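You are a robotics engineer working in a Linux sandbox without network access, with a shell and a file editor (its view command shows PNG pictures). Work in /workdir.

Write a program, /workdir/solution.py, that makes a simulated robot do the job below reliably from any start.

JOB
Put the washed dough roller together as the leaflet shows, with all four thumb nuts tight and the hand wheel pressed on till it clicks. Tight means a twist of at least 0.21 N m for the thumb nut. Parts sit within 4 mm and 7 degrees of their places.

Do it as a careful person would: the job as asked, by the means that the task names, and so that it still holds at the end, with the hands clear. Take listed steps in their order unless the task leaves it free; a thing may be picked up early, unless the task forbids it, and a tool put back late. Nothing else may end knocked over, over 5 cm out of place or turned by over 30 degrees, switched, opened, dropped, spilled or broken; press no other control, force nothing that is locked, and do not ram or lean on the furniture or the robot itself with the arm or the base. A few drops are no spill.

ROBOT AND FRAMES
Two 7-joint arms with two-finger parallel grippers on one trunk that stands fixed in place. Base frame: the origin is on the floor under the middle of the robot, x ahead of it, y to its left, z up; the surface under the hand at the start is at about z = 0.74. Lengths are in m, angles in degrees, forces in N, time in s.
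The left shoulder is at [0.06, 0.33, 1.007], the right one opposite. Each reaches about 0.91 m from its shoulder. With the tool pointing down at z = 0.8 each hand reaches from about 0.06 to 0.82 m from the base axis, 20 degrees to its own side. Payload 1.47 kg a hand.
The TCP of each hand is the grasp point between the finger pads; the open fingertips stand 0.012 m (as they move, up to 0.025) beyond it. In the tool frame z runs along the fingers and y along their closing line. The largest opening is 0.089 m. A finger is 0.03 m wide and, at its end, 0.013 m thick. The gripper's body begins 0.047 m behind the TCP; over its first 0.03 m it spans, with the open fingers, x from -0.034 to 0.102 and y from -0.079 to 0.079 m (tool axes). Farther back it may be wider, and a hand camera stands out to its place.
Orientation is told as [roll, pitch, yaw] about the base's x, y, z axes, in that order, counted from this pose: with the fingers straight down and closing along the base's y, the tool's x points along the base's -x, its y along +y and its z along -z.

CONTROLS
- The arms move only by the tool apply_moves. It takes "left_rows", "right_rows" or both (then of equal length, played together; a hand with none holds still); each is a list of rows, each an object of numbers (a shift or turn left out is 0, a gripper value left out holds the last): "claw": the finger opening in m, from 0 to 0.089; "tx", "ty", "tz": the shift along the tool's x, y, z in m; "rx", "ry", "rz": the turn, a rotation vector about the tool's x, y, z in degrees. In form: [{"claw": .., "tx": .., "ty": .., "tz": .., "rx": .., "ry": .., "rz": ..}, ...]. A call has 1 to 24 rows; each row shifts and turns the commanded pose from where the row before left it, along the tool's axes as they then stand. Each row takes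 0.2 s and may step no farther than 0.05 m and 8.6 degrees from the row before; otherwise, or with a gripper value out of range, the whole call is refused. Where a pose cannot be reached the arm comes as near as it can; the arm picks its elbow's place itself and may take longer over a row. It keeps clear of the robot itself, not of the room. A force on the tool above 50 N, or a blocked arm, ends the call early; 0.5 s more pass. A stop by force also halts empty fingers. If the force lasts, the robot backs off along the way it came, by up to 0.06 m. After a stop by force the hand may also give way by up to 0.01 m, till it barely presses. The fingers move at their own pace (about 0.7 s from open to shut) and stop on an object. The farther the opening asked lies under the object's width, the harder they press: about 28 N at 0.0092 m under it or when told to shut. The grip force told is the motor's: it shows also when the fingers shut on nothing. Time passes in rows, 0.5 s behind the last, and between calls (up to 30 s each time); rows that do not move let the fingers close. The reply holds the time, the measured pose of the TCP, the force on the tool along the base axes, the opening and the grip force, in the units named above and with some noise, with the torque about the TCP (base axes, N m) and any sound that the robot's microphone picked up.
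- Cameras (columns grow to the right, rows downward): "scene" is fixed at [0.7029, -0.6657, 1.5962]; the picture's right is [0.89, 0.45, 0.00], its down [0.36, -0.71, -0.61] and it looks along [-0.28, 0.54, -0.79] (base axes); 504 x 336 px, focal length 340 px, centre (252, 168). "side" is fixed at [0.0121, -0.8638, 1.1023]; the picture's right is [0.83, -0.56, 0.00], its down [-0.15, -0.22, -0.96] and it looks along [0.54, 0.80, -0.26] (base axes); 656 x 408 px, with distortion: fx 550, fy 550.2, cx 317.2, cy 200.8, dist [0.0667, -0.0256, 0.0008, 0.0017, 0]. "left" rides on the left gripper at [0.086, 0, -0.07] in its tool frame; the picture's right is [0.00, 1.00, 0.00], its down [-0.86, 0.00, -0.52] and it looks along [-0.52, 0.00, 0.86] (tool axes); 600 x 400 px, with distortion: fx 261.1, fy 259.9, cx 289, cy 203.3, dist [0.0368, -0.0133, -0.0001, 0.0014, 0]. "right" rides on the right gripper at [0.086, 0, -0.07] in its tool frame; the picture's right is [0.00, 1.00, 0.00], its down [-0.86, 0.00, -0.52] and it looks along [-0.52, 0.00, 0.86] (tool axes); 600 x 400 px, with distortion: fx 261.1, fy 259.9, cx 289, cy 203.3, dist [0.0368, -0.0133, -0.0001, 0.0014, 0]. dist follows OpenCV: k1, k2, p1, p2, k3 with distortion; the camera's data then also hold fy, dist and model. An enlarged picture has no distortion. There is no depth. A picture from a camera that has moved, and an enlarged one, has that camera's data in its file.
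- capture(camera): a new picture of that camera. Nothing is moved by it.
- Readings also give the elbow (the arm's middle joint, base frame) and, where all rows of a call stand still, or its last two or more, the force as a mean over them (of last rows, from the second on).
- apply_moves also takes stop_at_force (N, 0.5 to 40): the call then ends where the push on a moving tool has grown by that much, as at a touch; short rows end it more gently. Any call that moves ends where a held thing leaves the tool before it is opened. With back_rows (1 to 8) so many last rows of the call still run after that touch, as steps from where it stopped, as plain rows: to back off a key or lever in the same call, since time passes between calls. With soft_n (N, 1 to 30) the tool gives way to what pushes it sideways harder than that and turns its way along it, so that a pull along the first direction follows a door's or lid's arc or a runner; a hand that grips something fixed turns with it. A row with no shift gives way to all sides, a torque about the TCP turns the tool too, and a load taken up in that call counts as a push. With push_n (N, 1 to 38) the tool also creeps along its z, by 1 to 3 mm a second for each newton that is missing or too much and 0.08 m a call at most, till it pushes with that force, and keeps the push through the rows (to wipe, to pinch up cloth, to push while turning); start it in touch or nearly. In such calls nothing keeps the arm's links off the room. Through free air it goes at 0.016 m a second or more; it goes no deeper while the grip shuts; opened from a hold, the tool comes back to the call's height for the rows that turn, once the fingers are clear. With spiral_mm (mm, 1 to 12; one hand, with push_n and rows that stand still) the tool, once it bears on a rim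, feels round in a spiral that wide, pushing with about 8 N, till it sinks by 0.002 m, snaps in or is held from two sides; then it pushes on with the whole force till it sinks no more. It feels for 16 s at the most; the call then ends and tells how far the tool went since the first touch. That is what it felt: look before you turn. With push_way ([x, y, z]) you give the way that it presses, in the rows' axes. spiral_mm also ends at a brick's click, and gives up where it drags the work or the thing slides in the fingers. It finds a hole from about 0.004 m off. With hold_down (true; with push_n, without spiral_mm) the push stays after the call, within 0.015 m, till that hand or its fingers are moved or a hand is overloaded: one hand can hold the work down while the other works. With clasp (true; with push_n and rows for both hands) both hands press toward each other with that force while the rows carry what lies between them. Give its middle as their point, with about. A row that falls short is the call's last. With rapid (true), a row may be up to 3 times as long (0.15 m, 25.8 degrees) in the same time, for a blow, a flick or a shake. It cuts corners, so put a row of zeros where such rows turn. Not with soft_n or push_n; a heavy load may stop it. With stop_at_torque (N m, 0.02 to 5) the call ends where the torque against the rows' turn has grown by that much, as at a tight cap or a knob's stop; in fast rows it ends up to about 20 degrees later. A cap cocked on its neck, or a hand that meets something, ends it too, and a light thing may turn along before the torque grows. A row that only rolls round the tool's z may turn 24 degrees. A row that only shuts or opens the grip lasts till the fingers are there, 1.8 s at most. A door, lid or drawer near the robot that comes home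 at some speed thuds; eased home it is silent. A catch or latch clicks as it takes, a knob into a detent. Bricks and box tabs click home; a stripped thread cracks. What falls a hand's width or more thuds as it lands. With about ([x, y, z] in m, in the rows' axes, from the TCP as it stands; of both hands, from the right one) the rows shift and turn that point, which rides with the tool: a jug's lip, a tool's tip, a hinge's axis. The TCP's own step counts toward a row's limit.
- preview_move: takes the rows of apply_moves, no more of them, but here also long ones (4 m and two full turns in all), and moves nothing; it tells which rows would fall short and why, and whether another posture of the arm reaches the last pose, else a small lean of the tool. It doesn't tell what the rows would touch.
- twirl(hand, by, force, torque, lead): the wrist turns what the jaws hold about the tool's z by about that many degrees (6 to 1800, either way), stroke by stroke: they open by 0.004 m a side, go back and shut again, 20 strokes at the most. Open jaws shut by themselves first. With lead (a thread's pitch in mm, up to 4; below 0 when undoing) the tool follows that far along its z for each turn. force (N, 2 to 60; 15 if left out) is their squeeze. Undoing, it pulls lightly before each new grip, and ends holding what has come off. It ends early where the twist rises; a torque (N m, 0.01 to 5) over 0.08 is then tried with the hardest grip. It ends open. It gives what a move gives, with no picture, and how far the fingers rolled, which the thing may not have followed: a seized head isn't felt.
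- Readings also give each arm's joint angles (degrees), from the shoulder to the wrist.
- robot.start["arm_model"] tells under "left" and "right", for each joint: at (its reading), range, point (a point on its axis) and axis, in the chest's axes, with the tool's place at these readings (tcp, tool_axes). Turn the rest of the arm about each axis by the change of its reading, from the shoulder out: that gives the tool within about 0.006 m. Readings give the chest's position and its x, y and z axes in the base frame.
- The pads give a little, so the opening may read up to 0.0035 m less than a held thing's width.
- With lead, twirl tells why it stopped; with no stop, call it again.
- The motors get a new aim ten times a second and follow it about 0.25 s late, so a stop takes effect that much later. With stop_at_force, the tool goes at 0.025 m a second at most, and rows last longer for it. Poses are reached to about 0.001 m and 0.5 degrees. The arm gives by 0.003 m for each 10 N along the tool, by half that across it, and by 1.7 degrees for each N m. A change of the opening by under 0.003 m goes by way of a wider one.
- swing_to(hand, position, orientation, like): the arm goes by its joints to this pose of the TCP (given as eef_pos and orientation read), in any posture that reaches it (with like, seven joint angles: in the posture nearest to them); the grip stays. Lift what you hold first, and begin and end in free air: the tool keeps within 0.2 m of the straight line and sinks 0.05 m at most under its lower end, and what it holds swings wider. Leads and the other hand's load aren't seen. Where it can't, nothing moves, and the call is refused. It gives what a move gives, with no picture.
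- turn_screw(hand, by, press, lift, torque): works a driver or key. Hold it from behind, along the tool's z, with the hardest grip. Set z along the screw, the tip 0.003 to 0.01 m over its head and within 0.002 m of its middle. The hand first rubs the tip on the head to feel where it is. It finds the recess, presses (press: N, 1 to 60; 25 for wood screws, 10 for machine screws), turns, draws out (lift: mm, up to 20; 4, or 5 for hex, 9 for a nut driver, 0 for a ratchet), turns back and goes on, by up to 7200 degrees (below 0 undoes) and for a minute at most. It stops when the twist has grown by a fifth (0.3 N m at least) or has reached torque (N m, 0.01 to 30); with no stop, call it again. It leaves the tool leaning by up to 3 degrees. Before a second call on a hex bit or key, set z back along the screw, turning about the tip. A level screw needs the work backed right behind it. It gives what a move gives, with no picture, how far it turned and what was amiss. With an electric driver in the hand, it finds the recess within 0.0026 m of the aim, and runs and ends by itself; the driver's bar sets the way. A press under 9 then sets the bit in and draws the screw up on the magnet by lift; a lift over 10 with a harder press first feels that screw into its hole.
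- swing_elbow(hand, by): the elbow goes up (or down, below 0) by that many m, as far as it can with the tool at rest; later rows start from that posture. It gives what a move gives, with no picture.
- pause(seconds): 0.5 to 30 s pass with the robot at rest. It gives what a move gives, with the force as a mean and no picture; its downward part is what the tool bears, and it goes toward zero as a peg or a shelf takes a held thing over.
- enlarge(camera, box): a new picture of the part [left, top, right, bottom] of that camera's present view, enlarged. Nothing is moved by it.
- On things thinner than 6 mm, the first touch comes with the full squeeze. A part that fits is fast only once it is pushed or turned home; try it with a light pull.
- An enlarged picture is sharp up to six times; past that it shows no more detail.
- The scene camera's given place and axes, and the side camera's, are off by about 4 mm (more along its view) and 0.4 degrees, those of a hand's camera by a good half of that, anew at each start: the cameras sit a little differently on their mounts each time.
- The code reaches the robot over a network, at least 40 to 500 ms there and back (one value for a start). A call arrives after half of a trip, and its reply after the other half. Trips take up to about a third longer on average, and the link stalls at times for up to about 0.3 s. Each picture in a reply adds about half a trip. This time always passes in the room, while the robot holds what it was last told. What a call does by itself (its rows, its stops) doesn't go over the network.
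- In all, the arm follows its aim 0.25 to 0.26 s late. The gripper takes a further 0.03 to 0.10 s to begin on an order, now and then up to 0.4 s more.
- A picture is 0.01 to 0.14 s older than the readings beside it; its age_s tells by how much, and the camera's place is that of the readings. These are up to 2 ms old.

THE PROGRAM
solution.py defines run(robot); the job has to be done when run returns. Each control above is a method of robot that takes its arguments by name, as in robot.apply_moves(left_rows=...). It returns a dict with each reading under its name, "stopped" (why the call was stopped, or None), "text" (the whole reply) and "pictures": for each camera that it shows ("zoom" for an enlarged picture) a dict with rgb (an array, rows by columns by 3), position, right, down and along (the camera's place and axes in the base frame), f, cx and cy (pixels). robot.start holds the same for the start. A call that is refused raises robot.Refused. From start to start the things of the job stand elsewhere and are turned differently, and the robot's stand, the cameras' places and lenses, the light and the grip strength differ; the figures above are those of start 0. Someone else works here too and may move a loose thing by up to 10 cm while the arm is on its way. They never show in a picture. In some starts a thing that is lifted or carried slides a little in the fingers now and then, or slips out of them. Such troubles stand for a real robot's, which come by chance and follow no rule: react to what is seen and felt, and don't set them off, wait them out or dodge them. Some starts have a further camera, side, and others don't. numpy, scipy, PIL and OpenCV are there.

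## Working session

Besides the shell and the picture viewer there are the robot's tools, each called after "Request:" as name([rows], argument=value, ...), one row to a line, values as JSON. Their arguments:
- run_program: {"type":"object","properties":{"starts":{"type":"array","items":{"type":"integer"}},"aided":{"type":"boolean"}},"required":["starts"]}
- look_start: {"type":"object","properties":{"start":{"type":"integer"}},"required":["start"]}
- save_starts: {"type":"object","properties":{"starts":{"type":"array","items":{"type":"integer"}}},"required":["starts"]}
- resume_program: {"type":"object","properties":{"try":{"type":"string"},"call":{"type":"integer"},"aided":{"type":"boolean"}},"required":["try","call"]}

Start 0 reads:
time_s: 0.0
left_eef_pos: [0.386, 0.0664, 1.0516]
left_orientation: [0.0, 0.0, 0.1]
left_wrist_force: [0.5, -0.5, 0.0]
left_ft_torque: [0.0, 0.03, -0.01]
left_width: 0.0889
left_finger_force: 0.0
left_joint angles: [34.8, -11.7, 3.8, 115.4, 0.8, 76.2, -141.7]
left_elbow: [0.0528, 0.3325, 1.3047]
right_eef_pos: [0.4549, -0.3408, 1.0211]
right_orientation: [0.0, 0.0, 0.0]
right_wrist_force: [-0.2, 0.2, -0.2]
right_ft_torque: [0.01, -0.01, 0.01]
right_width: 0.0889
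right_finger_force: 0.0
right_joint angles: [67.6, -33.2, -55.8, 123.1, -27.5, 78.5, -157.4]
right_elbow: [0.0475, -0.4724, 1.2667]
chest position: [-0.0001, -0.0001, 1.007]
chest axes: [[1.0, 0.0004, 0.0], [-0.0004, 1.0, 0.0], [0.0, 0.0, 1.0]]
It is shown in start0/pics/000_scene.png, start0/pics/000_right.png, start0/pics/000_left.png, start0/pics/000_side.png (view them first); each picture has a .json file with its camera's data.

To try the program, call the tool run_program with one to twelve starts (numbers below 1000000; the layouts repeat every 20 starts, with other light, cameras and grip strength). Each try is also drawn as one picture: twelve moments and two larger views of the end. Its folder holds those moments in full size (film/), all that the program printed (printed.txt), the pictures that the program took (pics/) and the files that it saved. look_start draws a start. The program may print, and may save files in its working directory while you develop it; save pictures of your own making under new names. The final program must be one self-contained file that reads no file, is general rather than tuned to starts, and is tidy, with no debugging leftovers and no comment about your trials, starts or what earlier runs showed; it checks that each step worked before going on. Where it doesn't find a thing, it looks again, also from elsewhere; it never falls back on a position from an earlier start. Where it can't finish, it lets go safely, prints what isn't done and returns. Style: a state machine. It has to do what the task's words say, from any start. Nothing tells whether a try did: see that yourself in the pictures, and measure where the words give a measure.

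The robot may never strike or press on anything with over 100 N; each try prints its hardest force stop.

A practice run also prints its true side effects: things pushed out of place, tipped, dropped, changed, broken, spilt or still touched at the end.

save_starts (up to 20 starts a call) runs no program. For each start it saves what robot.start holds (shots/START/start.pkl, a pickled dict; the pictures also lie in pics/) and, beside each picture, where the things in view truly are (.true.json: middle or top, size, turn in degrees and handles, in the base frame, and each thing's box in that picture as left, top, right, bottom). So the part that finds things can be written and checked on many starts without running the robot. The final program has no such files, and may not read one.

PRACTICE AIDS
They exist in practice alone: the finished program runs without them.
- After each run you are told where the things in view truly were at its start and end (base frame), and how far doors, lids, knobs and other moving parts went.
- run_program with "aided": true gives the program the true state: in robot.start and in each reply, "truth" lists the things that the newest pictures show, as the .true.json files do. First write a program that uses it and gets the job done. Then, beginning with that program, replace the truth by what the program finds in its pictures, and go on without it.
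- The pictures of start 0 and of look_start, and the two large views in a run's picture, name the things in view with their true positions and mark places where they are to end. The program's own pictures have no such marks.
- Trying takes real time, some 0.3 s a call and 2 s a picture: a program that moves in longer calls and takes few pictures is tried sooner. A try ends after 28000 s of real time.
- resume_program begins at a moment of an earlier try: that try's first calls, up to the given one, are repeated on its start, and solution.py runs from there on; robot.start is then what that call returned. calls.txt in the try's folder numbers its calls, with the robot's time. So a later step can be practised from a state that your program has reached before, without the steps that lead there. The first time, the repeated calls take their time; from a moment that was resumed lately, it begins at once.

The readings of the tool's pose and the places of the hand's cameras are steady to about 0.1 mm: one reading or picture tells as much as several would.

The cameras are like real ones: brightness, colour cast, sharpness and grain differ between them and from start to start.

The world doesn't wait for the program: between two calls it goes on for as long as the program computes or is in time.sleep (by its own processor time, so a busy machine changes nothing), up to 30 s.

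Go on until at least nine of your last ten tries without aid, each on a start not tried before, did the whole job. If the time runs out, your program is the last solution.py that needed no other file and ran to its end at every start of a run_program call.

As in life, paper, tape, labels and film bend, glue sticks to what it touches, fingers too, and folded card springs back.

```bash
cd /workdir; ls -laR . | head -60; for f in start0/pics/*.json; do echo $f; cat $f; echo; done; nproc; python3 -c "import cv2, scipy, numpy; print(cv2.__version__, scipy.__version__, numpy.__version__)"
```

```text
.:
total 16
drwxr-xr-x  4 agent agent 4096 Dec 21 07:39 .
drwxr-xr-x 22 root  root  4096 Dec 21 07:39 ..
drwxr-xr-x  2 agent agent 4096 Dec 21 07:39 pics
drwxr-xr-x  3 agent agent 4096 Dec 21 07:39 start0

./pics:
total 8
drwxr-xr-x 2 agent agent 4096 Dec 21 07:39 .
drwxr-xr-x 4 agent agent 4096 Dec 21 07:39 ..

./start0:
total 12
drwxr-xr-x 3 agent agent 4096 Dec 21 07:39 .
drwxr-xr-x 4 agent agent 4096 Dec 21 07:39 ..
drwxr-xr-x 2 agent agent 4096 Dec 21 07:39 pics

./start0/pics:
total 1292
drwxr-xr-x 2 agent agent   4096 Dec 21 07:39 .
drwxr-xr-x 3 agent agent   4096 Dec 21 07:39 ..
-rw-r--r-- 1 agent agent    271 Jan  1  1970 000_left.json
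-rw-r--r-- 1 agent agent 333608 Jan  1  1970 000_left.png
-rw-r--r-- 1 agent agent    273 Jan  1  1970 000_right.json
-rw-r--r-- 1 agent agent 332119 Jan  1  1970 000_right.png
-rw-r--r-- 1 agent agent    198 Jan  1  1970 000_scene.json
-rw-r--r-- 1 agent agent 270024 Jan  1  1970 000_scene.png
-rw-r--r-- 1 agent agent    277 Jan  1  1970 000_side.json
-rw-r--r-- 1 agent agent 353842 Jan  1  1970 000_side.png
start0/pics/000_left.json
{"position": [0.3009, 0.0676, 1.1231], "right": [-0.0026, 1.0, -0.0011], "down": [0.856, 0.0028, 0.517], "along": [0.517, 0.0004, -0.856], "f": 261.1, "cx": 289.0, "cy": 203.3, "fy": 259.9, "dist": [0.0368, -0.0133, -0.0001, 0.0014, 0], "model": "radial", "age_s": 0.043}
start0/pics/000_right.json
{"position": [0.3699, -0.3415, 1.0906], "right": [-0.0024, 1.0, -0.0008], "down": [0.856, 0.0025, 0.5169], "along": [0.5169, 0.0006, -0.856], "f": 261.1, "cx": 289.0, "cy": 203.3, "fy": 259.9, "dist": [0.0368, -0.0133, -0.0001, 0.0014, 0], "model": "radial", "age_s": 0.03}
start0/pics/000_scene.json
{"position": [0.7029, -0.6657, 1.5962], "right": [0.8914, 0.4533, 0.0], "down": [0.3587, -0.7055, -0.6113], "along": [-0.2771, 0.5449, -0.7914], "f": 340.4, "cx": 252.0, "cy": 168.0, "age_s": 0.096}
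start0/pics/000_side.json
{"position": [0.0121, -0.8638, 1.1023], "right": [0.8274, -0.5616, 0.0], "down": [-0.1476, -0.2175, -0.9648], "along": [0.5419, 0.7983, -0.2629], "f": 550.0, "cx": 317.2, "cy": 200.8, "fy": 550.2, "dist": [0.0667, -0.0256, 0.0008, 0.0017, 0], "model": "radial", "age_s": 0.095}
2
4.12.0 1.16.1 2.3.5
```

View /workdir/start0/pics/000_scene.png

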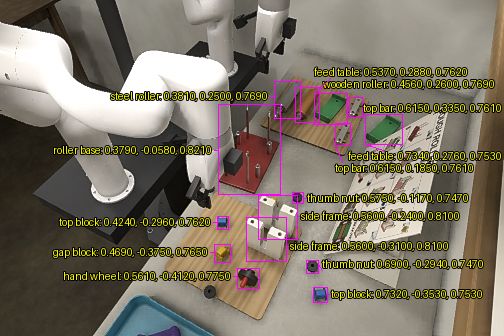

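View /workdir/start0/pics/000_right.png

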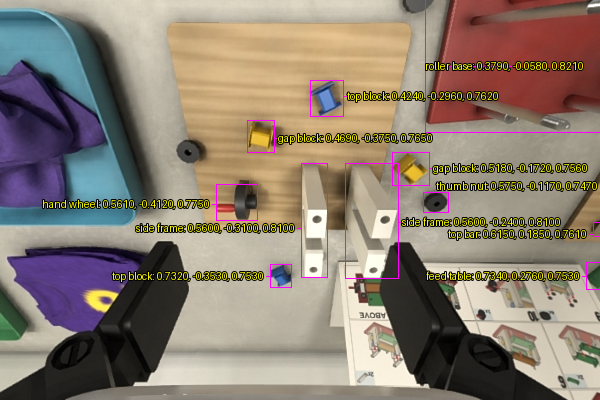

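View /workdir/start0/pics/000_left.png

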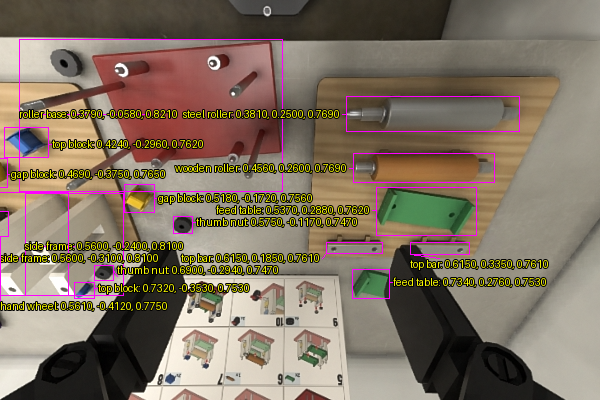

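View /workdir/start0/pics/000_side.png

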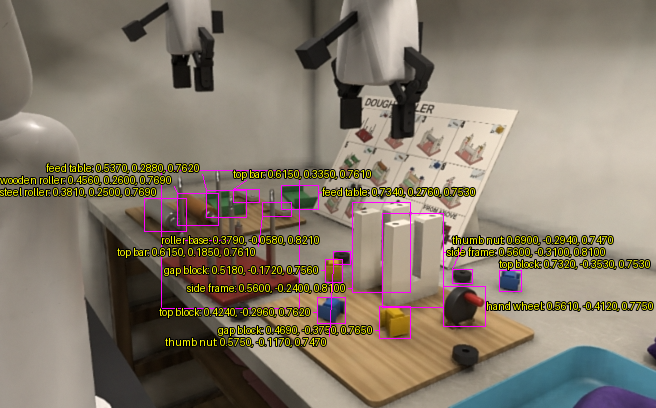

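Request:
save_starts(starts=[0,1,2,3,4,5,6,7,8,9,10,11,12,13,14,15,16,17,18,19])

```text
shots/0: start.pkl, pics/000_scene.true.json, pics/000_right.true.json, pics/000_left.true.json, pics/000_side.true.json
shots/1: start.pkl, pics/000_scene.true.json, pics/000_right.true.json, pics/000_left.true.json, pics/000_side.true.json
shots/2: start.pkl, pics/000_scene.true.json, pics/000_right.true.json, pics/000_left.true.json, pics/000_side.true.json
shots/3: start.pkl, pics/000_scene.true.json, pics/000_right.true.json, pics/000_left.true.json, pics/000_side.true.json
shots/4: start.pkl, pics/000_scene.true.json, pics/000_right.true.json, pics/000_left.true.json, pics/000_side.true.json
shots/5: start.pkl, pics/000_scene.true.json, pics/000_right.true.json, pics/000_left.true.json, pics/000_side.true.json
shots/6: start.pkl, pics/000_scene.true.json, pics/000_right.true.json, pics/000_left.true.json, pics/000_side.true.json
shots/7: start.pkl, pics/000_scene.true.json, pics/000_right.true.json, pics/000_left.true.json, pics/000_side.true.json
shots/8: start.pkl, pics/000_scene.true.json, pics/000_right.true.json, pics/000_left.true.json, pics/000_side.true.json
shots/9: start.pkl, pics/000_scene.true.json, pics/000_right.true.json, pics/000_left.true.json, pics/000_side.true.json
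shots/10: start.pkl, pics/000_scene.true.json, pics/000_right.true.json, pics/000_left.true.json, pics/000_side.true.json
shots/11: start.pkl, pics/000_scene.true.json, pics/000_right.true.json, pics/000_left.true.json, pics/000_side.true.json
shots/12: start.pkl, pics/000_scene.true.json, pics/000_right.true.json, pics/000_left.true.json, pics/000_side.true.json
shots/13: start.pkl, pics/000_scene.true.json, pics/000_right.true.json, pics/000_left.true.json, pics/000_side.true.json
shots/14: start.pkl, pics/000_scene.true.json, pics/000_right.true.json, pics/000_left.true.json, pics/000_side.true.json
shots/15: start.pkl, pics/000_scene.true.json, pics/000_right.true.json, pics/000_left.true.json, pics/000_side.true.json
shots/16: start.pkl, pics/000_scene.true.json, pics/000_right.true.json, pics/000_left.true.json, pics/000_side.true.json
shots/17: start.pkl, pics/000_scene.true.json, pics/000_right.true.json, pics/000_left.true.json, pics/000_side.true.json
shots/18: start.pkl, pics/000_scene.true.json, pics/000_right.true.json, pics/000_left.true.json, pics/000_side.true.json
shots/19: start.pkl, pics/000_scene.true.json, pics/000_right.true.json, pics/000_left.true.json, pics/000_side.true.json
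```

Request:
look_start(start=1)

```text
time_s: 0.0
left_eef_pos: [0.481, 0.1056, 1.0527]
left_orientation: [0.0, 0.0, 0.0]
left_wrist_force: [0.3, -0.3, -0.7]
left_ft_torque: [-0.02, 0.02, -0.01]
left_width: 0.0886
left_finger_force: 0.1
left_joint angles: [24.7, -0.5, 3.3, 103.4, 0.0, 77.1, -151.9]
left_elbow: [0.1056, 0.3084, 1.3011]
right_eef_pos: [0.3853, -0.2561, 1.0822]
right_orientation: [0.0, 0.0, 0.1]
right_wrist_force: [-0.5, -0.9, 0.2]
right_ft_torque: [-0.01, -0.01, 0.01]
right_width: 0.0888
right_finger_force: 0.1
right_joint angles: [74.6, -42.7, -41.2, 122.8, -26.6, 91.7, -139.1]
right_elbow: [0.0496, -0.5007, 1.2475]
chest position: [-0.0001, -0.0001, 1.0069]
chest axes: [[1.0, 0.0004, 0.0], [-0.0004, 1.0, 0.0], [0.0, 0.0, 1.0]]
pictures: runs/002_start1/pics/000_scene.png, runs/002_start1/pics/000_right.png, runs/002_start1/pics/000_left.png, runs/002_start1/pics/000_side.png
```

```bash
cd /workdir; ls shots/0 shots/0/pics; for f in shots/0/pics/*.true.json; do echo $f; cat $f; echo; done; python3 -c "
import pickle
d=pickle.load(open('shots/0/start.pkl','rb'))
for k,v in d.items():
    if k=='pictures':
        for c,p in v.items(): print(c,{kk:(vv.shape if hasattr(vv,'shape') else vv) for kk,vv in p.items()})
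    else: print(k,v)
"
```

```text
shots/0:
pics
start.pkl

shots/0/pics:
000_left.json
000_left.png
000_left.true.json
000_right.json
000_right.png
000_right.true.json
000_scene.json
000_scene.png
000_scene.true.json
000_side.json
000_side.png
000_side.true.json
shots/0/pics/000_left.true.json
{"time_s": 0.0, "things": [{"name": "roller base", "centre": [0.379, -0.058, 0.821], "size": [0.22, 0.14, 0.162], "yaw": 95.0, "tilt": 0, "foot_top_z": [0.74, 0.902], "box": [19, 39, 282, 191]}, {"name": "steel roller", "centre": [0.381, 0.25, 0.769], "size": [0.04, 0.04, 0.215], "yaw": -180.0, "tilt": 90, "foot_top_z": [0.748, 0.79], "box": [346, 96, 519, 131]}, {"name": "wooden roller", "centre": [0.456, 0.26, 0.769], "size": [0.04, 0.04, 0.194], "yaw": -180.0, "tilt": 90, "foot_top_z": [0.748, 0.79], "box": [353, 153, 494, 182]}, {"name": "side frame", "centre": [0.56, -0.24, 0.81], "size": [0.02, 0.096, 0.123], "yaw": -90.0, "tilt": 0, "foot_top_z": [0.749, 0.872], "box": [25, 193, 123, 295]}, {"name": "gap block", "centre": [0.469, -0.375, 0.765], "size": [0.028, 0.028, 0.032], "yaw": -102.0, "tilt": 0, "foot_top_z": [0.749, 0.781], "box": [-24, 158, 7, 187]}, {"name": "top block", "centre": [0.732, -0.353, 0.753], "size": [0.028, 0.028, 0.026], "yaw": -149.0, "tilt": 0, "foot_top_z": [0.74, 0.766], "box": [74, 282, 94, 298]}, {"name": "top bar", "centre": [0.615, 0.335, 0.761], "size": [0.02, 0.096, 0.01], "yaw": -180.0, "tilt": 0, "foot_top_z": [0.756, 0.766], "box": [410, 242, 469, 254]}, {"name": "feed table", "centre": [0.734, 0.276, 0.753], "size": [0.132, 0.058, 0.026], "yaw": 73.0, "tilt": 0, "foot_top_z": [0.74, 0.766], "box": [352, 269, 389, 298]}, {"name": "side frame", "centre": [0.56, -0.31, 0.81], "size": [0.02, 0.096, 0.123], "yaw": -90.0, "tilt": 0, "foot_top_z":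 [0.749, 0.872], "box": [-24, 192, 68, 295]}, {"name": "gap block", "centre": [0.518, -0.172, 0.756], "size": [0.028, 0.028, 0.032], "yaw": 53.0, "tilt": 0, "foot_top_z": [0.74, 0.772], "box": [124, 184, 154, 212]}, {"name": "top block", "centre": [0.424, -0.296, 0.762], "size": [0.028, 0.028, 0.026], "yaw": 27.0, "tilt": 0, "foot_top_z": [0.749, 0.775], "box": [4, 127, 48, 157]}, {"name": "top bar", "centre": [0.615, 0.185, 0.761], "size": [0.02, 0.096, 0.01], "yaw": -180.0, "tilt": 0, "foot_top_z": [0.756, 0.766], "box": [326, 242, 382, 253]}, {"name": "feed table", "centre": [0.537, 0.288, 0.762], "size": [0.132, 0.058, 0.026], "yaw": -99.0, "tilt": 0, "foot_top_z": [0.749, 0.775], "box": [376, 187, 476, 235]}, {"name": "hand wheel", "centre": [0.561, -0.412, 0.775], "size": [0.052, 0.052, 0.052], "yaw": 178.0, "tilt": 90, "foot_top_z": [0.748, 0.801], "box": [-24, 211, 8, 236]}, {"name": "thumb nut", "centre": [0.69, -0.294, 0.747], "size": [0.03, 0.03, 0.015], "yaw": -169.0, "tilt": 0, "foot_top_z": [0.74, 0.755], "box": [94, 265, 113, 280]}, {"name": "thumb nut", "centre": [0.575, -0.117, 0.747], "size": [0.03, 0.03, 0.015], "yaw": -59.0, "tilt": 0, "foot_top_z": [0.74, 0.755], "box": [173, 216, 192, 233]}]}
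shots/0/pics/000_right.true.json
{"time_s": 0.0, "things": [{"name": "roller base", "centre": [0.379, -0.058, 0.821], "size": [0.22, 0.14, 0.162], "yaw": 95.0, "tilt": 0, "foot_top_z": [0.74, 0.902], "box": [425, -3, 605, 132]}, {"name": "steel roller", "centre": [0.381, 0.25, 0.769], "size": [0.04, 0.04, 0.215], "yaw": -180.0, "tilt": 90, "foot_top_z": [0.748, 0.79]}, {"name": "wooden roller", "centre": [0.456, 0.26, 0.769], "size": [0.04, 0.04, 0.194], "yaw": -180.0, "tilt": 90, "foot_top_z": [0.748, 0.79]}, {"name": "side frame", "centre": [0.56, -0.24, 0.81], "size": [0.02, 0.096, 0.123], "yaw": -90.0, "tilt": 0, "foot_top_z": [0.749, 0.872], "box": [345, 163, 398, 278]}, {"name": "gap block", "centre": [0.469, -0.375, 0.765], "size": [0.028, 0.028, 0.032], "yaw": -102.0, "tilt": 0, "foot_top_z": [0.749, 0.781], "box": [247, 120, 274, 152]}, {"name": "top block", "centre": [0.732, -0.353, 0.753], "size": [0.028, 0.028, 0.026], "yaw": -149.0, "tilt": 0, "foot_top_z": [0.74, 0.766], "box": [270, 264, 291, 287]}, {"name": "top bar", "centre": [0.615, 0.335, 0.761], "size": [0.02, 0.096, 0.01], "yaw": -180.0, "tilt": 0, "foot_top_z": [0.756, 0.766]}, {"name": "feed table", "centre": [0.734, 0.276, 0.753], "size": [0.132, 0.058, 0.026], "yaw": 73.0, "tilt": 0, "foot_top_z": [0.74, 0.766], "box": [586, 262, 605, 289]}, {"name": "side frame", "centre": [0.56, -0.31, 0.81], "size": [0.02, 0.096, 0.123], "yaw": -90.0, "tilt": 0, "foot_top_z": [0.749, 0.872], "box": [301, 163, 327, 277]}, {"name": "gap block", "centre": [0.518, -0.172, 0.756], "size": [0.028, 0.028, 0.032], "yaw": 53.0, "tilt": 0, "foot_top_z": [0.74, 0.772], "box": [392, 152, 429, 185]}, {"name": "top block", "centre": [0.424, -0.296, 0.762], "size": [0.028, 0.028, 0.026], "yaw": 27.0, "tilt": 0, "foot_top_z":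 [0.749, 0.775], "box": [310, 80, 343, 116]}, {"name": "top bar", "centre": [0.615, 0.185, 0.761], "size": [0.02, 0.096, 0.01], "yaw": -180.0, "tilt": 0, "foot_top_z": [0.756, 0.766], "box": [593, 222, 605, 236]}, {"name": "feed table", "centre": [0.537, 0.288, 0.762], "size": [0.132, 0.058, 0.026], "yaw": -99.0, "tilt": 0, "foot_top_z": [0.749, 0.775]}, {"name": "hand wheel", "centre": [0.561, -0.412, 0.775], "size": [0.052, 0.052, 0.052], "yaw": 178.0, "tilt": 90, "foot_top_z": [0.748, 0.801], "box": [216, 184, 257, 220]}, {"name": "thumb nut", "centre": [0.69, -0.294, 0.747], "size": [0.03, 0.03, 0.015], "yaw": -169.0, "tilt": 0, "foot_top_z": [0.74, 0.755]}, {"name": "thumb nut", "centre": [0.575, -0.117, 0.747], "size": [0.03, 0.03, 0.015], "yaw": -59.0, "tilt": 0, "foot_top_z": [0.74, 0.755], "box": [423, 192, 448, 212]}]}
shots/0/pics/000_scene.true.json
{"time_s": 0.0, "things": [{"name": "roller base", "centre": [0.379, -0.058, 0.821], "size": [0.22, 0.14, 0.162], "yaw": 95.0, "tilt": 0, "foot_top_z": [0.74, 0.902], "box": [218, 104, 280, 194]}, {"name": "steel roller", "centre": [0.381, 0.25, 0.769], "size": [0.04, 0.04, 0.215], "yaw": -180.0, "tilt": 90, "foot_top_z": [0.748, 0.79], "box": [274, 81, 300, 118]}, {"name": "wooden roller", "centre": [0.456, 0.26, 0.769], "size": [0.04, 0.04, 0.194], "yaw": -180.0, "tilt": 90, "foot_top_z": [0.748, 0.79], "box": [295, 87, 319, 122]}, {"name": "side frame", "centre": [0.56, -0.24, 0.81], "size": [0.02, 0.096, 0.123], "yaw": -90.0, "tilt": 0, "foot_top_z": [0.749, 0.872], "box": [258, 195, 297, 239]}, {"name": "gap block", "centre": [0.469, -0.375, 0.765], "size": [0.028, 0.028, 0.032], "yaw": -102.0, "tilt": 0, "foot_top_z": [0.749, 0.781], "box": [214, 244, 230, 262]}, {"name": "top block", "centre": [0.732, -0.353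, 0.753], "size": [0.028, 0.028, 0.026], "yaw": -149.0, "tilt": 0, "foot_top_z": [0.74, 0.766], "box": [313, 287, 327, 302]}, {"name": "top bar", "centre": [0.615, 0.335, 0.761], "size": [0.02, 0.096, 0.01], "yaw": -180.0, "tilt": 0, "foot_top_z": [0.756, 0.766], "box": [349, 97, 362, 117]}, {"name": "feed table", "centre": [0.734, 0.276, 0.753], "size": [0.132, 0.058, 0.026], "yaw": 73.0, "tilt": 0, "foot_top_z": [0.74, 0.766], "box": [365, 114, 402, 144]}, {"name": "side frame", "centre": [0.56, -0.31, 0.81], "size": [0.02, 0.096, 0.123], "yaw": -90.0, "tilt": 0, "foot_top_z": [0.749, 0.872], "box": [246, 217, 286, 261]}, {"name": "gap block", "centre": [0.518, -0.172, 0.756], "size": [0.028, 0.028, 0.032], "yaw": 53.0, "tilt": 0, "foot_top_z": [0.74, 0.772]}, {"name": "top block", "centre": [0.424, -0.296, 0.762], "size": [0.028, 0.028, 0.026], "yaw": 27.0, "tilt": 0, "foot_top_z": [0.749, 0.775], "box": [217, 216, 228, 229]}, {"name": "top bar", "centre": [0.615, 0.185, 0.761], "size": [0.02, 0.096, 0.01], "yaw": -180.0, "tilt": 0, "foot_top_z": [0.756, 0.766], "box": [335, 123, 350, 145]}, {"name": "feed table", "centre": [0.537, 0.288, 0.762], "size": [0.132, 0.058, 0.026], "yaw": -99.0, "tilt": 0, "foot_top_z": [0.749, 0.775], "box": [314, 93, 347, 124]}, {"name": "hand wheel", "centre": [0.561, -0.412, 0.775], "size": [0.052, 0.052, 0.052], "yaw": 178.0, "tilt": 90, "foot_top_z": [0.748, 0.801], "box": [237, 268, 259, 288]}, {"name": "thumb nut", "centre": [0.69, -0.294, 0.747], "size": [0.03, 0.03, 0.015], "yaw": -169.0, "tilt": 0, "foot_top_z": [0.74, 0.755], "box": [306, 260, 318, 273]}, {"name": "thumb nut", "centre": [0.575, -0.117, 0.747], "size": [0.03, 0.03, 0.015], "yaw": -59.0, "tilt": 0, "foot_top_z": [0.74, 0.755], "box": [292, 192, 303, 203]}]}
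shots/0/pics/000_side.true.json
{"time_s": 0.0, "things": [{"name": "roller base", "centre": [0.379, -0.058, 0.821], "size": [0.22, 0.14, 0.162], "yaw": 95.0, "tilt": 0, "foot_top_z": [0.74, 0.902], "box": [161, 170, 299, 308]}, {"name": "steel roller", "centre": [0.381, 0.25, 0.769], "size": [0.04, 0.04, 0.215], "yaw": -180.0, "tilt": 90, "foot_top_z": [0.748, 0.79], "box": [144, 198, 186, 231]}, {"name": "wooden roller", "centre": [0.456, 0.26, 0.769], "size": [0.04, 0.04, 0.194], "yaw": -180.0, "tilt": 90, "foot_top_z": [0.748, 0.79], "box": [177, 193, 218, 225]}, {"name": "side frame", "centre": [0.56, -0.24, 0.81], "size": [0.02, 0.096, 0.123], "yaw": -90.0, "tilt": 0, "foot_top_z": [0.749, 0.872], "box": [352, 202, 410, 292]}, {"name": "gap block", "centre": [0.469, -0.375, 0.765], "size": [0.028, 0.028, 0.032], "yaw": -102.0, "tilt": 0, "foot_top_z": [0.749, 0.781], "box": [379, 306, 410, 338]}, {"name": "top block", "centre": [0.732, -0.353, 0.753], "size": [0.028, 0.028, 0.026], "yaw": -149.0, "tilt": 0, "foot_top_z": [0.74, 0.766], "box": [499, 270, 521, 291]}, {"name": "top bar", "centre": [0.615, 0.335, 0.761], "size": [0.02, 0.096, 0.01], "yaw": -180.0, "tilt": 0, "foot_top_z": [0.756, 0.766], "box": [233, 189, 259, 202]}, {"name": "feed table", "centre": [0.734, 0.276, 0.753], "size": [0.132, 0.058, 0.026], "yaw": 73.0, "tilt": 0, "foot_top_z": [0.74, 0.766], "box": [281, 185, 318, 209]}, {"name": "side frame", "centre": [0.56, -0.31, 0.81], "size": [0.02, 0.096, 0.123], "yaw": -90.0, "tilt": 0, "foot_top_z": [0.749, 0.872], "box": [382, 213, 443, 307]}, {"name": "gap block", "centre": [0.518, -0.172, 0.756], "size": [0.028, 0.028, 0.032], "yaw": 53.0, "tilt": 0, "foot_top_z": [0.74, 0.772], "box": [325, 259, 342, 282]}, {"name": "top block", "centre": [0.424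, -0.296, 0.762], "size": [0.028, 0.028, 0.026], "yaw": 27.0, "tilt": 0, "foot_top_z": [0.749, 0.775], "box": [317, 297, 345, 323]}, {"name": "top bar", "centre": [0.615, 0.185, 0.761], "size": [0.02, 0.096, 0.01], "yaw": -180.0, "tilt": 0, "foot_top_z": [0.756, 0.766], "box": [262, 202, 291, 216]}, {"name": "feed table", "centre": [0.537, 0.288, 0.762], "size": [0.132, 0.058, 0.026], "yaw": -99.0, "tilt": 0, "foot_top_z": [0.749, 0.775], "box": [206, 190, 246, 217]}, {"name": "hand wheel", "centre": [0.561, -0.412, 0.775], "size": [0.052, 0.052, 0.052], "yaw": 178.0, "tilt": 90, "foot_top_z": [0.748, 0.801], "box": [443, 286, 485, 326]}, {"name": "thumb nut", "centre": [0.69, -0.294, 0.747], "size": [0.03, 0.03, 0.015], "yaw": -169.0, "tilt": 0, "foot_top_z": [0.74, 0.755], "box": [452, 269, 472, 283]}, {"name": "thumb nut", "centre": [0.575, -0.117, 0.747], "size": [0.03, 0.03, 0.015], "yaw": -59.0, "tilt": 0, "foot_top_z": [0.74, 0.755], "box": [333, 251, 350, 264]}]}
stopped None
text time_s: 0.0
left_eef_pos: [0.386, 0.0664, 1.0516]
left_orientation: [0.0, 0.0, 0.1]
left_wrist_force: [0.5, -0.5, 0.0]
left_ft_torque: [0.0, 0.03, -0.01]
left_width: 0.0889
left_finger_force: 0.0
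left_joint angles: [34.8, -11.7, 3.8, 115.4, 0.8, 76.2, -141.7]
left_elbow: [0.0528, 0.3325, 1.3047]
right_eef_pos: [0.4549, -0.3408, 1.0211]
right_orientation: [0.0, 0.0, 0.0]
right_wrist_force: [-0.2, 0.2, -0.2]
right_ft_torque: [0.01, -0.01, 0.01]
right_width: 0.0889
right_finger_force: 0.0
right_joint angles: [67.6, -33.2, -55.8, 123.1, -27.5, 78.5, -157.4]
right_elbow: [0.0475, -0.4724, 1.2667]
chest position: [-0.0001, -0.0001, 1.007]
chest axes: [[1.0, 0.0004, 0.0], [-0.0004, 1.0, 0.0], [0.0, 0.0, 1.0]]
time_s 0.0
left_eef_pos [0.386, 0.0664, 1.0516]
left_orientation [0.0, 0.0, 0.1]
left_wrist_force [0.5, -0.5, 0.0]
left_ft_torque [0.0, 0.03, -0.01]
left_width 0.0889
left_finger_force 0.0
left_joint angles [34.8, -11.7, 3.8, 115.4, 0.8, 76.2, -141.7]
left_elbow [0.0528, 0.3325, 1.3047]
right_eef_pos [0.4549, -0.3408, 1.0211]
right_orientation [0.0, 0.0, 0.0]
right_wrist_force [-0.2, 0.2, -0.2]
right_ft_torque [0.01, -0.01, 0.01]
right_width 0.0889
right_finger_force 0.0
right_joint angles [67.6, -33.2, -55.8, 123.1, -27.5, 78.5, -157.4]
right_elbow [0.0475, -0.4724, 1.2667]
chest position [-0.0001, -0.0001, 1.007]
chest axes [[1.0, 0.0004, 0.0], [-0.0004, 1.0, 0.0], [0.0, 0.0, 1.0]]
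scene {'position': (3,), 'right': (3,), 'down': (3,), 'along': (3,), 'f': 340.4, 'cx': 252.0, 'cy': 168.0, 'age_s': 0.096, 'rgb': (336, 504, 3)}
right {'position': (3,), 'right': (3,), 'down': (3,), 'along': (3,), 'f': 261.1, 'cx': 289.0, 'cy': 203.3, 'fy': 259.9, 'dist': (5,), 'model': 'radial', 'age_s': 0.03, 'rgb': (400, 600, 3)}
left {'position': (3,), 'right': (3,), 'down': (3,), 'along': (3,), 'f': 261.1, 'cx': 289.0, 'cy': 203.3, 'fy': 259.9, 'dist': (5,), 'model': 'radial', 'age_s': 0.043, 'rgb': (400, 600, 3)}
side {'position': (3,), 'right': (3,), 'down': (3,), 'along': (3,), 'f': 550.0, 'cx': 317.2, 'cy': 200.8, 'fy': 550.2, 'dist': (5,), 'model': 'radial', 'age_s': 0.095, 'rgb': (408, 656, 3)}
arm_model {'left': {'at': [34.79, -11.72, 3.76, 115.44, 0.78, 76.23, -141.67], 'range': [[-175.0, 175.0], [-116.0, 118.0], [-175.0, 175.0], [-3.0, 181.0], [-175.0, 175.0], [-95.0, 178.0], [-175.0, 175.0]], 'point': [[0.06, 0.33, 0.0], [0.06, 0.33, 0.0], [0.0111, 0.364, 0.2869], [0.0513, 0.3319, 0.2975], [0.3262, 0.1135, 0.2915], [0.3262, 0.1135, 0.2915], [0.3859, 0.0664, 0.1945]], 'axis': [[0.0, 0.0, -1.0], [0.5706, 0.8212, 0.0], [0.1669, -0.1159, -0.9791], [0.6221, 0.7828, 0.0133], [-0.7625, 0.6018, 0.2375], [0.6196, 0.7849, 0.0002], [-0.0005, 0.0002, 1.0]], 'slides': [False, False, False, False, False, False, False], 'tcp': [0.386, 0.0664, 0.0447], 'tool_axes': [[-1.0, -0.0007, -0.0005], [-0.0007, 1.0, -0.0002], [0.0005, -0.0002, -1.0]]}, 'right': {'at': [67.63, -33.16, -55.75, 123.08, -27.48, 78.51, -157.36], 'range': [[-175.0, 175.0], [-116.0, 118.0], [-175.0, 175.0], [-3.0, 181.0], [-175.0, 175.0], [-95.0, 178.0], [-175.0, 175.0]], 'point': [[0.06, -0.33, 0.0], [0.06, -0.33, 0.0], [-0.001, -0.4782, 0.2453], [0.0486, -0.4718, 0.2614], [0.3847, -0.3703, 0.2607], [0.3847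, -0.3703, 0.2607], [0.4548, -0.341, 0.1637]], 'axis': [[0.0, 0.0, 1.0], [-0.9248, 0.3806, 0.0], [-0.2082, -0.5058, 0.8372], [-0.2571, 0.8541, 0.4521], [0.9044, 0.3775, -0.199], [-0.3853, 0.9228, -0.0001], [0.0001, 0.0, -1.0]], 'slides': [False, False, False, False, False, False, False], 'tcp': [0.4549, -0.341, 0.0139], 'tool_axes': [[-1.0, -0.0004, -0.0001], [-0.0004, 1.0, 0.0], [0.0001, 0.0, -1.0]]}}
```

View /workdir/runs/002_start1/pics/000_scene.png

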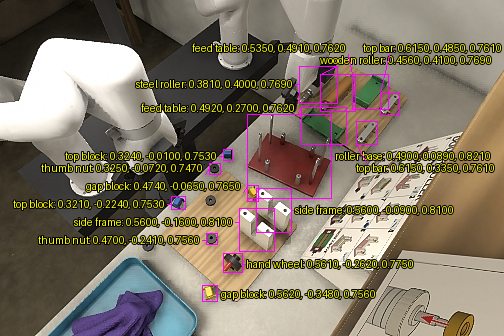

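```bash
cd /workdir; mkdir -p dev; cat > dev/tile.py <<'E'
import pickle, numpy as np, cv2, json, glob
from PIL import Image
for cam in ['scene','left','right']:
  for part in range(2):
    ims=[]
    for s in range(part*10,part*10+10):
        d=pickle.load(open(f'shots/{s}/start.pkl','rb'))
        im=d['pictures'][cam]['rgb'].copy()
        cv2.putText(im,str(s),(5,25),0,0.8,(255,255,0),2)
        ims.append(im)
    ims+= [np.zeros_like(ims[0])]*2
    rows=[np.hstack(ims[i:i+3]) for i in range(0,12,3)]
    Image.fromarray(np.vstack(rows)).save(f'dev/tile_{cam}{part}.png')
for s in range(20):
    d=pickle.load(open(f'shots/{s}/start.pkl','rb'))
    print('start',s,list(d['pictures']),d['left_eef_pos'],d['right_eef_pos'],d['chest position'], d['pictures']['left']['f'], d['pictures']['left']['rgb'].shape, d['pictures']['scene']['position'])
    t=json.load(open(f'shots/{s}/pics/000_scene.true.json'))
    print('   ','; '.join(f"{x['name']} {x['centre']} {x['yaw']:.0f}" for x in t['things']))
E
python3 dev/tile.py
```

```text
start 0 ['scene', 'right', 'left', 'side'] [0.386, 0.0664, 1.0516] [0.4549, -0.3408, 1.0211] [-0.0001, -0.0001, 1.007] 261.1 (400, 600, 3) [ 0.7029 -0.6657  1.5962]
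    roller base [0.379, -0.058, 0.821] 95; steel roller [0.381, 0.25, 0.769] -180; wooden roller [0.456, 0.26, 0.769] -180; side frame [0.56, -0.24, 0.81] -90; gap block [0.469, -0.375, 0.765] -102; top block [0.732, -0.353, 0.753] -149; top bar [0.615, 0.335, 0.761] -180; feed table [0.734, 0.276, 0.753] 73; side frame [0.56, -0.31, 0.81] -90; gap block [0.518, -0.172, 0.756] 53; top block [0.424, -0.296, 0.762] 27; top bar [0.615, 0.185, 0.761] -180; feed table [0.537, 0.288, 0.762] -99; hand wheel [0.561, -0.412, 0.775] 178; thumb nut [0.69, -0.294, 0.747] -169; thumb nut [0.575, -0.117, 0.747] -59
start 1 ['scene', 'right', 'left', 'side'] [0.481, 0.1056, 1.0527] [0.3853, -0.2561, 1.0822] [-0.0001, -0.0001, 1.0069] 261.1 (400, 600, 3) [ 0.746  -0.4056  1.6975]
    roller base [0.49, 0.089, 0.821] 12; steel roller [0.381, 0.4, 0.769] -180; wooden roller [0.456, 0.41, 0.769] -180; side frame [0.56, -0.09, 0.81] -90; gap block [0.562, -0.348, 0.756] -31; top block [0.324, -0.01, 0.753] 41; top bar [0.615, 0.485, 0.761] -180; feed table [0.535, 0.491, 0.762] -90; side frame [0.56, -0.16, 0.81] -90; gap block [0.474, -0.065, 0.765] 168; top block [0.321, -0.224, 0.753] -73; top bar [0.615, 0.335, 0.761] -180; feed table [0.492, 0.27, 0.762] 179; hand wheel [0.561, -0.262, 0.775] 178; thumb nut [0.325, -0.072, 0.747] 134; thumb nut [0.47, -0.241, 0.756] -93
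start 2 ['scene', 'right', 'left', 'side'] [0.4849, 0.224, 1.0046] [0.4383, -0.1494, 1.0668] [-0.0002, -0.0001, 1.0071] 261.1 (400, 600, 3) [ 0.6718 -0.5157  1.5962]
    roller base [0.42, 0.16, 0.821] -90; steel roller [0.333, 0.448, 0.769] 180; wooden roller [0.408, 0.459, 0.769] 180; side frame [0.51, -0.04, 0.81] -90; gap block [0.295, -0.314, 0.756] 25; top block [0.292, 0.11, 0.753] 156; top bar [0.568, 0.533, 0.761] 180; feed table [0.511, 0.566, 0.762] 92; side frame [0.51, -0.11, 0.81] -90; gap block [0.276, -0.26, 0.756] 146; top block [0.424, -0.054, 0.762] 25; top bar [0.567, 0.383, 0.761] 180; feed table [0.487, 0.377, 0.762] -90; hand wheel [0.511, -0.212, 0.775] 178; thumb nut [0.437, -0.309, 0.747] -173; thumb nut [0.583, 0.219, 0.747] 101
start 3 ['scene', 'right', 'left', 'side'] [0.4612, 0.04, 1.0046] [0.4881, -0.3128, 1.0069] [-0.0001, -0.0001, 1.0072] 261.1 (400, 600, 3) [ 0.1362 -0.7862  1.3642]
    roller base [0.473, -0.01, 0.821] 166; steel roller [0.381, 0.25, 0.769] -180; wooden roller [0.456, 0.26, 0.769] -180; side frame [0.56, -0.24, 0.81] -90; gap block [0.426, -0.218, 0.765] -179; top block [0.645, -0.351, 0.755] 24; top bar [0.615, 0.335, 0.761] -180; feed table [0.535, 0.341, 0.762] -90; side frame [0.56, -0.31, 0.81] -90; gap block [0.328, -0.299, 0.756] 126; top block [0.367, -0.145, 0.753] -102; top bar [0.615, 0.185, 0.761] -180; feed table [0.535, 0.179, 0.762] -90; hand wheel [0.561, -0.412, 0.775] 178; thumb nut [0.445, -0.449, 0.756] -44; thumb nut [0.556, -0.165, 0.747] -27
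start 4 ['scene', 'right', 'left', 'side'] [0.3835, 0.0788, 1.0895] [0.4025, -0.2285, 1.0749] [0.0001, 0.0001, 1.007] 261.1 (400, 600, 3) [ 0.7932 -0.8539  1.8203]
    roller base [0.408, 0.004, 0.821] -86; steel roller [0.333, 0.282, 0.769] -173; wooden roller [0.406, 0.301, 0.769] -173; side frame [0.51, -0.19, 0.81] -90; gap block [0.532, -0.111, 0.754] 78; top block [0.426, -0.242, 0.762] -143; top bar [0.555, 0.394, 0.761] -173; feed table [0.708, 0.349, 0.753] 44; side frame [0.51, -0.26, 0.81] -90; gap block [0.521, -0.032, 0.756] -13; top block [0.421, -0.165, 0.762] 32; top bar [0.573, 0.245, 0.761] -173; feed table [0.494, 0.23, 0.762] -83; hand wheel [0.511, -0.362, 0.775] 178; thumb nut [0.29, 0.056, 0.747] 119; thumb nut [0.589, -0.392, 0.751] -56
start 5 ['scene', 'right', 'left', 'side'] [0.421, 0.1922, 1.0531] [0.4473, -0.6711, 1.0305] [0.0002, -0.0001, 1.0069] 261.1 (400, 600, 3) [ 0.073  -0.5476  1.8249]
    roller base [0.548, 0.062, 0.821] 11; steel roller [0.431, 0.35, 0.769] -180; wooden roller [0.506, 0.36, 0.769] -180; side frame [0.61, -0.14, 0.81] -90; gap block [0.396, -0.035, 0.756] 92; top block [0.697, -0.248, 0.754] 97; top bar [0.665, 0.435, 0.761] -180; feed table [0.805, 0.417, 0.753] -56; side frame [0.61, -0.21, 0.81] -90; gap block [0.505, -0.394, 0.757] 169; top block [0.678, -0.316, 0.762] -49; top bar [0.665, 0.285, 0.761] -180; feed table [0.585, 0.279, 0.762] -90; hand wheel [0.611, -0.312, 0.775] 178; thumb nut [0.705, -0.002, 0.747] 6; thumb nut [0.586, -0.394, 0.747] 25
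start 6 ['scene', 'right', 'left', 'side'] [0.426, 0.1811, 1.0416] [0.4394, -0.1447, 1.0185] [0.0001, 0.0, 1.0069] 261.1 (400, 600, 3) [ 0.6247 -0.7497  1.4458]
    roller base [0.387, 0.075, 0.821] 28; steel roller [0.334, 0.368, 0.769] -176; wooden roller [0.408, 0.384, 0.769] -176; side frame [0.51, -0.14, 0.81] -90; gap block [0.565, 0.088, 0.756] 43; top block [0.532, -0.391, 0.754] -174; top bar [0.561, 0.471, 0.761] -176; feed table [0.481, 0.471, 0.762] -86; side frame [0.51, -0.21, 0.81] -90; gap block [0.358, -0.184, 0.765] 16; top block [0.311, -0.309, 0.762] 158; top bar [0.573, 0.322, 0.761] -176; feed table [0.493, 0.309, 0.762] -86; hand wheel [0.511, -0.312, 0.775] 178; thumb nut [0.595, -0.042, 0.747] -27; thumb nut [0.64, -0.248, 0.747] 135
start 7 ['scene', 'right', 'left', 'side'] [0.3748, 0.1144, 1.0919] [0.4362, -0.2582, 1.0543] [-0.0, 0.0, 1.0071] 261.1 (400, 600, 3) [-0.0124 -0.3644  1.7042]
    roller base [0.463, 0.06, 0.821] -89; steel roller [0.381, 0.35, 0.769] -180; wooden roller [0.456, 0.36, 0.769] -180; side frame [0.56, -0.14, 0.81] -90; gap block [0.582, -0.027, 0.756] -46; top block [0.457, -0.137, 0.762] 142; top bar [0.615, 0.435, 0.761] -180; feed table [0.535, 0.441, 0.762] -90; side frame [0.56, -0.21, 0.81] -90; gap block [0.605, 0.048, 0.756] 87; top block [0.398, -0.419, 0.753] -38; top bar [0.615, 0.285, 0.761] -180; feed table [0.345, 0.142, 0.758] 91; hand wheel [0.561, -0.312, 0.775] 178; thumb nut [0.325, -0.168, 0.747] -64; thumb nut [0.345, -0.04, 0.747] 34
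start 8 ['scene', 'right', 'left', 'side'] [0.4348, 0.2871, 1.0505] [0.448, -0.1162, 1.0361] [0.0, 0.0, 1.007] 261.1 (400, 600, 3) [ 0.6674 -0.7819  1.7751]
    roller base [0.469, 0.095, 0.821] -131; steel roller [0.331, 0.399, 0.769] 180; wooden roller [0.406, 0.41, 0.769] 180; side frame [0.51, -0.09, 0.81] -90; gap block [0.28, -0.221, 0.757] -100; top block [0.625, -0.129, 0.753] -168; top bar [0.565, 0.485, 0.761] -180; feed table [0.485, 0.491, 0.762] -90; side frame [0.51, -0.16, 0.81] -90; gap block [0.396, -0.208, 0.765] 104; top block [0.544, -0.198, 0.762] -87; top bar [0.565, 0.335, 0.761] -180; feed table [0.485, 0.329, 0.762] -90; hand wheel [0.51, -0.262, 0.775] 178; thumb nut [0.674, -0.142, 0.747] 90; thumb nut [0.299, -0.039, 0.747] -5
start 9 ['scene', 'right', 'left', 'side'] [0.4324, 0.165, 1.0137] [0.43, -0.1708, 1.0226] [-0.0, -0.0001, 1.0068] 261.1 (400, 600, 3) [-0.0307 -0.3123  1.695 ]
    roller base [0.414, 0.099, 0.821] 90; steel roller [0.333, 0.408, 0.769] 174; wooden roller [0.409, 0.41, 0.769] 174; side frame [0.51, -0.09, 0.81] -90; gap block [0.311, -0.298, 0.765] 165; top block [0.389, -0.173, 0.762] -25; top bar [0.576, 0.468, 0.761] 174; feed table [0.497, 0.482, 0.762] -96; side frame [0.51, -0.16, 0.81] -90; gap block [0.367, -0.293, 0.765] 130; top block [0.293, -0.371, 0.753] 70; top bar [0.559, 0.318, 0.761] 174; feed table [0.575, 0.103, 0.753] 112; hand wheel [0.511, -0.262, 0.775] 178; thumb nut [0.425, -0.362, 0.747] 71; thumb nut [0.659, -0.122, 0.747] 149
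start 10 ['scene', 'right', 'left', 'side'] [0.4446, 0.1283, 1.037] [0.418, -0.198, 1.0586] [-0.0, 0.0001, 1.0071] 261.1 (400, 600, 3) [ 0.7811 -0.7048  1.5414]
    roller base [0.576, -0.01, 0.821] -91; steel roller [0.482, 0.302, 0.769] -175; wooden roller [0.556, 0.319, 0.769] -175; side frame [0.66, -0.19, 0.81] -90; gap block [0.77, -0.053, 0.756] -115; top block [0.671, -0.417, 0.762] 76; top bar [0.708, 0.407, 0.761] -175; feed table [0.606, 0.474, 0.762] -177; side frame [0.66, -0.26, 0.81] -90; gap block [0.572, -0.46, 0.754] 111; top block [0.563, -0.188, 0.762] -55; top bar [0.721, 0.258, 0.761] -175; feed table [0.642, 0.245, 0.762] -85; hand wheel [0.661, -0.362, 0.775] 178; thumb nut [0.441, -0.197, 0.749] -155; thumb nut [0.471, -0.394, 0.756] -104
start 11 ['scene', 'right', 'left', 'side'] [0.4612, 0.0371, 1.0199] [0.3541, -0.2978, 1.0974] [-0.0001, -0.0, 1.007] 261.1 (400, 600, 3) [-0.0272 -0.0069  1.4976]
    roller base [0.508, -0.039, 0.821] -174; steel roller [0.381, 0.3, 0.769] -180; wooden roller [0.456, 0.31, 0.769] -180; side frame [0.555, -0.177, 0.81] -91; gap block [0.523, -0.462, 0.756] -42; top block [0.587, -0.424, 0.758] -140; top bar [0.615, 0.385, 0.761] -180; feed table [0.712, 0.39, 0.753] 79; side frame [0.554, -0.247, 0.81] -91; gap block [0.363, -0.461, 0.756] 109; top block [0.665, -0.29, 0.753] -169; top bar [0.615, 0.235, 0.761] -180; feed table [0.535, 0.229, 0.762] -90; hand wheel [0.552, -0.349, 0.775] 177; thumb nut [0.449, -0.221, 0.756] 102; thumb nut [0.388, -0.159, 0.756] 6
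start 12 ['scene', 'right', 'left', 'side'] [0.4307, 0.1694, 1.025] [0.4219, -0.1907, 1.0511] [-0.0002, 0.0002, 1.007] 261.1 (400, 600, 3) [-0.0262 -0.2887  1.7015]
    roller base [0.528, 0.113, 0.821] -156; steel roller [0.381, 0.4, 0.769] -180; wooden roller [0.456, 0.41, 0.769] -180; side frame [0.56, -0.09, 0.81] -90; gap block [0.342, 0.058, 0.756] -37; top block [0.415, -0.285, 0.762] 176; top bar [0.615, 0.485, 0.761] -180; feed table [0.765, 0.479, 0.753] 30; side frame [0.56, -0.16, 0.81] -90; gap block [0.647, -0.047, 0.757] 151; top block [0.321, -0.241, 0.753] 132; top bar [0.615, 0.335, 0.761] -180; feed table [0.535, 0.329, 0.762] -90; hand wheel [0.561, -0.262, 0.775] 178; thumb nut [0.384, -0.029, 0.747] -166; thumb nut [0.34, -0.359, 0.747] -108
start 13 ['scene', 'right', 'left', 'side'] [0.4132, 0.2091, 1.0539] [0.4244, -0.1846, 1.0694] [-0.0001, 0.0001, 1.007] 261.1 (400, 600, 3) [ 0.2072 -1.5372  1.7686]
    roller base [0.375, 0.045, 0.821] -13; steel roller [0.331, 0.3, 0.769] -180; wooden roller [0.406, 0.31, 0.769] -180; side frame [0.51, -0.19, 0.81] -90; gap block [0.536, 0.109, 0.756] -64; top block [0.443, -0.332, 0.762] 178; top bar [0.565, 0.385, 0.761] -180; feed table [0.485, 0.391, 0.762] -90; side frame [0.51, -0.26, 0.81] -90; gap block [0.38, -0.299, 0.765] -176; top block [0.617, -0.463, 0.753] 81; top bar [0.565, 0.235, 0.761] -180; feed table [0.485, 0.229, 0.762] -90; hand wheel [0.511, -0.362, 0.775] 178; thumb nut [0.455, -0.129, 0.747] 6; thumb nut [0.556, -0.088, 0.747] -51
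start 14 ['scene', 'right', 'left', 'side'] [0.4296, 0.1723, 1.0091] [0.4244, -0.185, 1.0419] [0.0, 0.0001, 1.007] 261.1 (400, 600, 3) [ 0.8222 -0.3962  1.6123]
    roller base [0.489, 0.131, 0.821] -2; steel roller [0.431, 0.45, 0.769] -180; wooden roller [0.506, 0.46, 0.769] -180; side frame [0.61, -0.04, 0.81] -90; gap block [0.509, -0.135, 0.765] -23; top block [0.583, 0.017, 0.753] 117; top bar [0.665, 0.535, 0.761] -180; feed table [0.585, 0.541, 0.762] -90; side frame [0.61, -0.11, 0.81] -90; gap block [0.659, 0.039, 0.756] 114; top block [0.382, -0.206, 0.754] 54; top bar [0.665, 0.385, 0.761] -180; feed table [0.684, 0.193, 0.753] -87; hand wheel [0.611, -0.212, 0.775] 178; thumb nut [0.391, -0.117, 0.749] 111; thumb nut [0.711, 0.011, 0.747] 95
start 15 ['scene', 'right', 'left', 'side'] [0.4402, 0.3021, 1.0507] [0.3711, -0.1252, 1.0961] [-0.0, 0.0002, 1.0071] 261.1 (400, 600, 3) [ 0.6503 -0.6511  1.4245]
    roller base [0.383, 0.183, 0.821] -157; steel roller [0.334, 0.467, 0.769] 178; wooden roller [0.409, 0.475, 0.769] 178; side frame [0.51, -0.04, 0.81] -90; gap block [0.411, -0.273, 0.765] -10; top block [0.453, -0.176, 0.762] 171; top bar [0.571, 0.544, 0.761] 178; feed table [0.499, 0.568, 0.762] -106; side frame [0.51, -0.11, 0.81] -90; gap block [0.405, -0.059, 0.765] -74; top block [0.284, -0.224, 0.754] -96; top bar [0.566, 0.395, 0.761] 178; feed table [0.485, 0.391, 0.762] -92; hand wheel [0.511, -0.212, 0.775] 178; thumb nut [0.652, -0.204, 0.747] -48; thumb nut [0.3, -0.319, 0.747] -38
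start 16 ['scene', 'right', 'left', 'side'] [0.4506, 0.3988, 1.0116] [0.3891, -0.0454, 1.0778] [0.0001, 0.0001, 1.0069] 261.1 (400, 600, 3) [ 0.6663 -0.4524  1.6373]
    roller base [0.458, 0.179, 0.821] 178; steel roller [0.381, 0.449, 0.769] 180; wooden roller [0.456, 0.46, 0.769] 180; side frame [0.56, -0.04, 0.81] -90; gap block [0.358, 0.011, 0.758] 60; top block [0.608, 0.024, 0.753] -17; top bar [0.615, 0.535, 0.761] -180; feed table [0.535, 0.541, 0.762] -90; side frame [0.56, -0.11, 0.81] -90; gap block [0.422, -0.304, 0.756] -122; top block [0.454, -0.098, 0.762] -138; top bar [0.615, 0.385, 0.761] -180; feed table [0.546, 0.337, 0.762] 90; hand wheel [0.56, -0.212, 0.775] 178; thumb nut [0.348, -0.312, 0.747] 98; thumb nut [0.496, -0.263, 0.756] 89
start 17 ['scene', 'right', 'left', 'side'] [0.4373, 0.1519, 1.0096] [0.351, -0.1736, 1.0962] [-0.0001, 0.0001, 1.007] 261.1 (400, 600, 3) [ 0.3208 -0.6699  1.5433]
    roller base [0.465, 0.037, 0.821] -76; steel roller [0.432, 0.357, 0.769] -173; wooden roller [0.505, 0.377, 0.769] -173; side frame [0.61, -0.14, 0.81] -90; gap block [0.658, -0.037, 0.756] -88; top block [0.477, -0.218, 0.762] -166; top bar [0.654, 0.47, 0.761] -173; feed table [0.574, 0.467, 0.762] -83; side frame [0.61, -0.21, 0.81] -90; gap block [0.606, 0.034, 0.756] -47; top block [0.411, -0.32, 0.762] -57; top bar [0.672, 0.321, 0.761] -173; feed table [0.594, 0.306, 0.762] -83; hand wheel [0.61, -0.312, 0.775] 178; thumb nut [0.445, -0.385, 0.749] -136; thumb nut [0.551, -0.406, 0.747] 141
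start 18 ['scene', 'right', 'left', 'side'] [0.4121, 0.2107, 1.0877] [0.3656, -0.1402, 1.087] [-0.0, 0.0, 1.0069] 261.1 (400, 600, 3) [ 0.6578 -0.3801  1.7166]
    roller base [0.427, 0.085, 0.821] -91; steel roller [0.331, 0.4, 0.769] -180; wooden roller [0.406, 0.41, 0.769] -180; side frame [0.504, -0.089, 0.81] -90; gap block [0.277, 0.188, 0.756] 48; top block [0.31, -0.135, 0.762] 54; top bar [0.565, 0.485, 0.761] -180; feed table [0.485, 0.491, 0.762] -90; side frame [0.504, -0.159, 0.81] -90; gap block [0.299, 0.134, 0.756] -75; top block [0.428, -0.366, 0.753] 37; top bar [0.565, 0.335, 0.761] -180; feed table [0.566, 0.055, 0.753] 82; hand wheel [0.504, -0.261, 0.775] 177; thumb nut [0.372, -0.364, 0.747] -108; thumb nut [0.603, -0.061, 0.747] 17
start 19 ['scene', 'right', 'left', 'side'] [0.4501, 0.3958, 1.0201] [0.3872, -0.0582, 1.0689] [-0.0001, 0.0001, 1.007] 261.1 (400, 600, 3) [ 0.6853 -0.7525  1.7989]
    roller base [0.431, 0.146, 0.821] 87; steel roller [0.282, 0.471, 0.769] 178; wooden roller [0.357, 0.478, 0.769] 178; side frame [0.46, -0.04, 0.81] -90; gap block [0.34, -0.076, 0.765] -24; top block [0.546, -0.25, 0.754] -66; top bar [0.52, 0.546, 0.761] 178; feed table [0.44, 0.556, 0.762] -92; side frame [0.46, -0.11, 0.81] -90; gap block [0.309, -0.018, 0.765] -4; top block [0.23, -0.058, 0.754] 52; top bar [0.513, 0.396, 0.761] 178; feed table [0.433, 0.394, 0.762] -92; hand wheel [0.46, -0.212, 0.775] 178; thumb nut [0.443, -0.283, 0.752] -110; thumb nut [0.387, -0.268, 0.756] 1
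```

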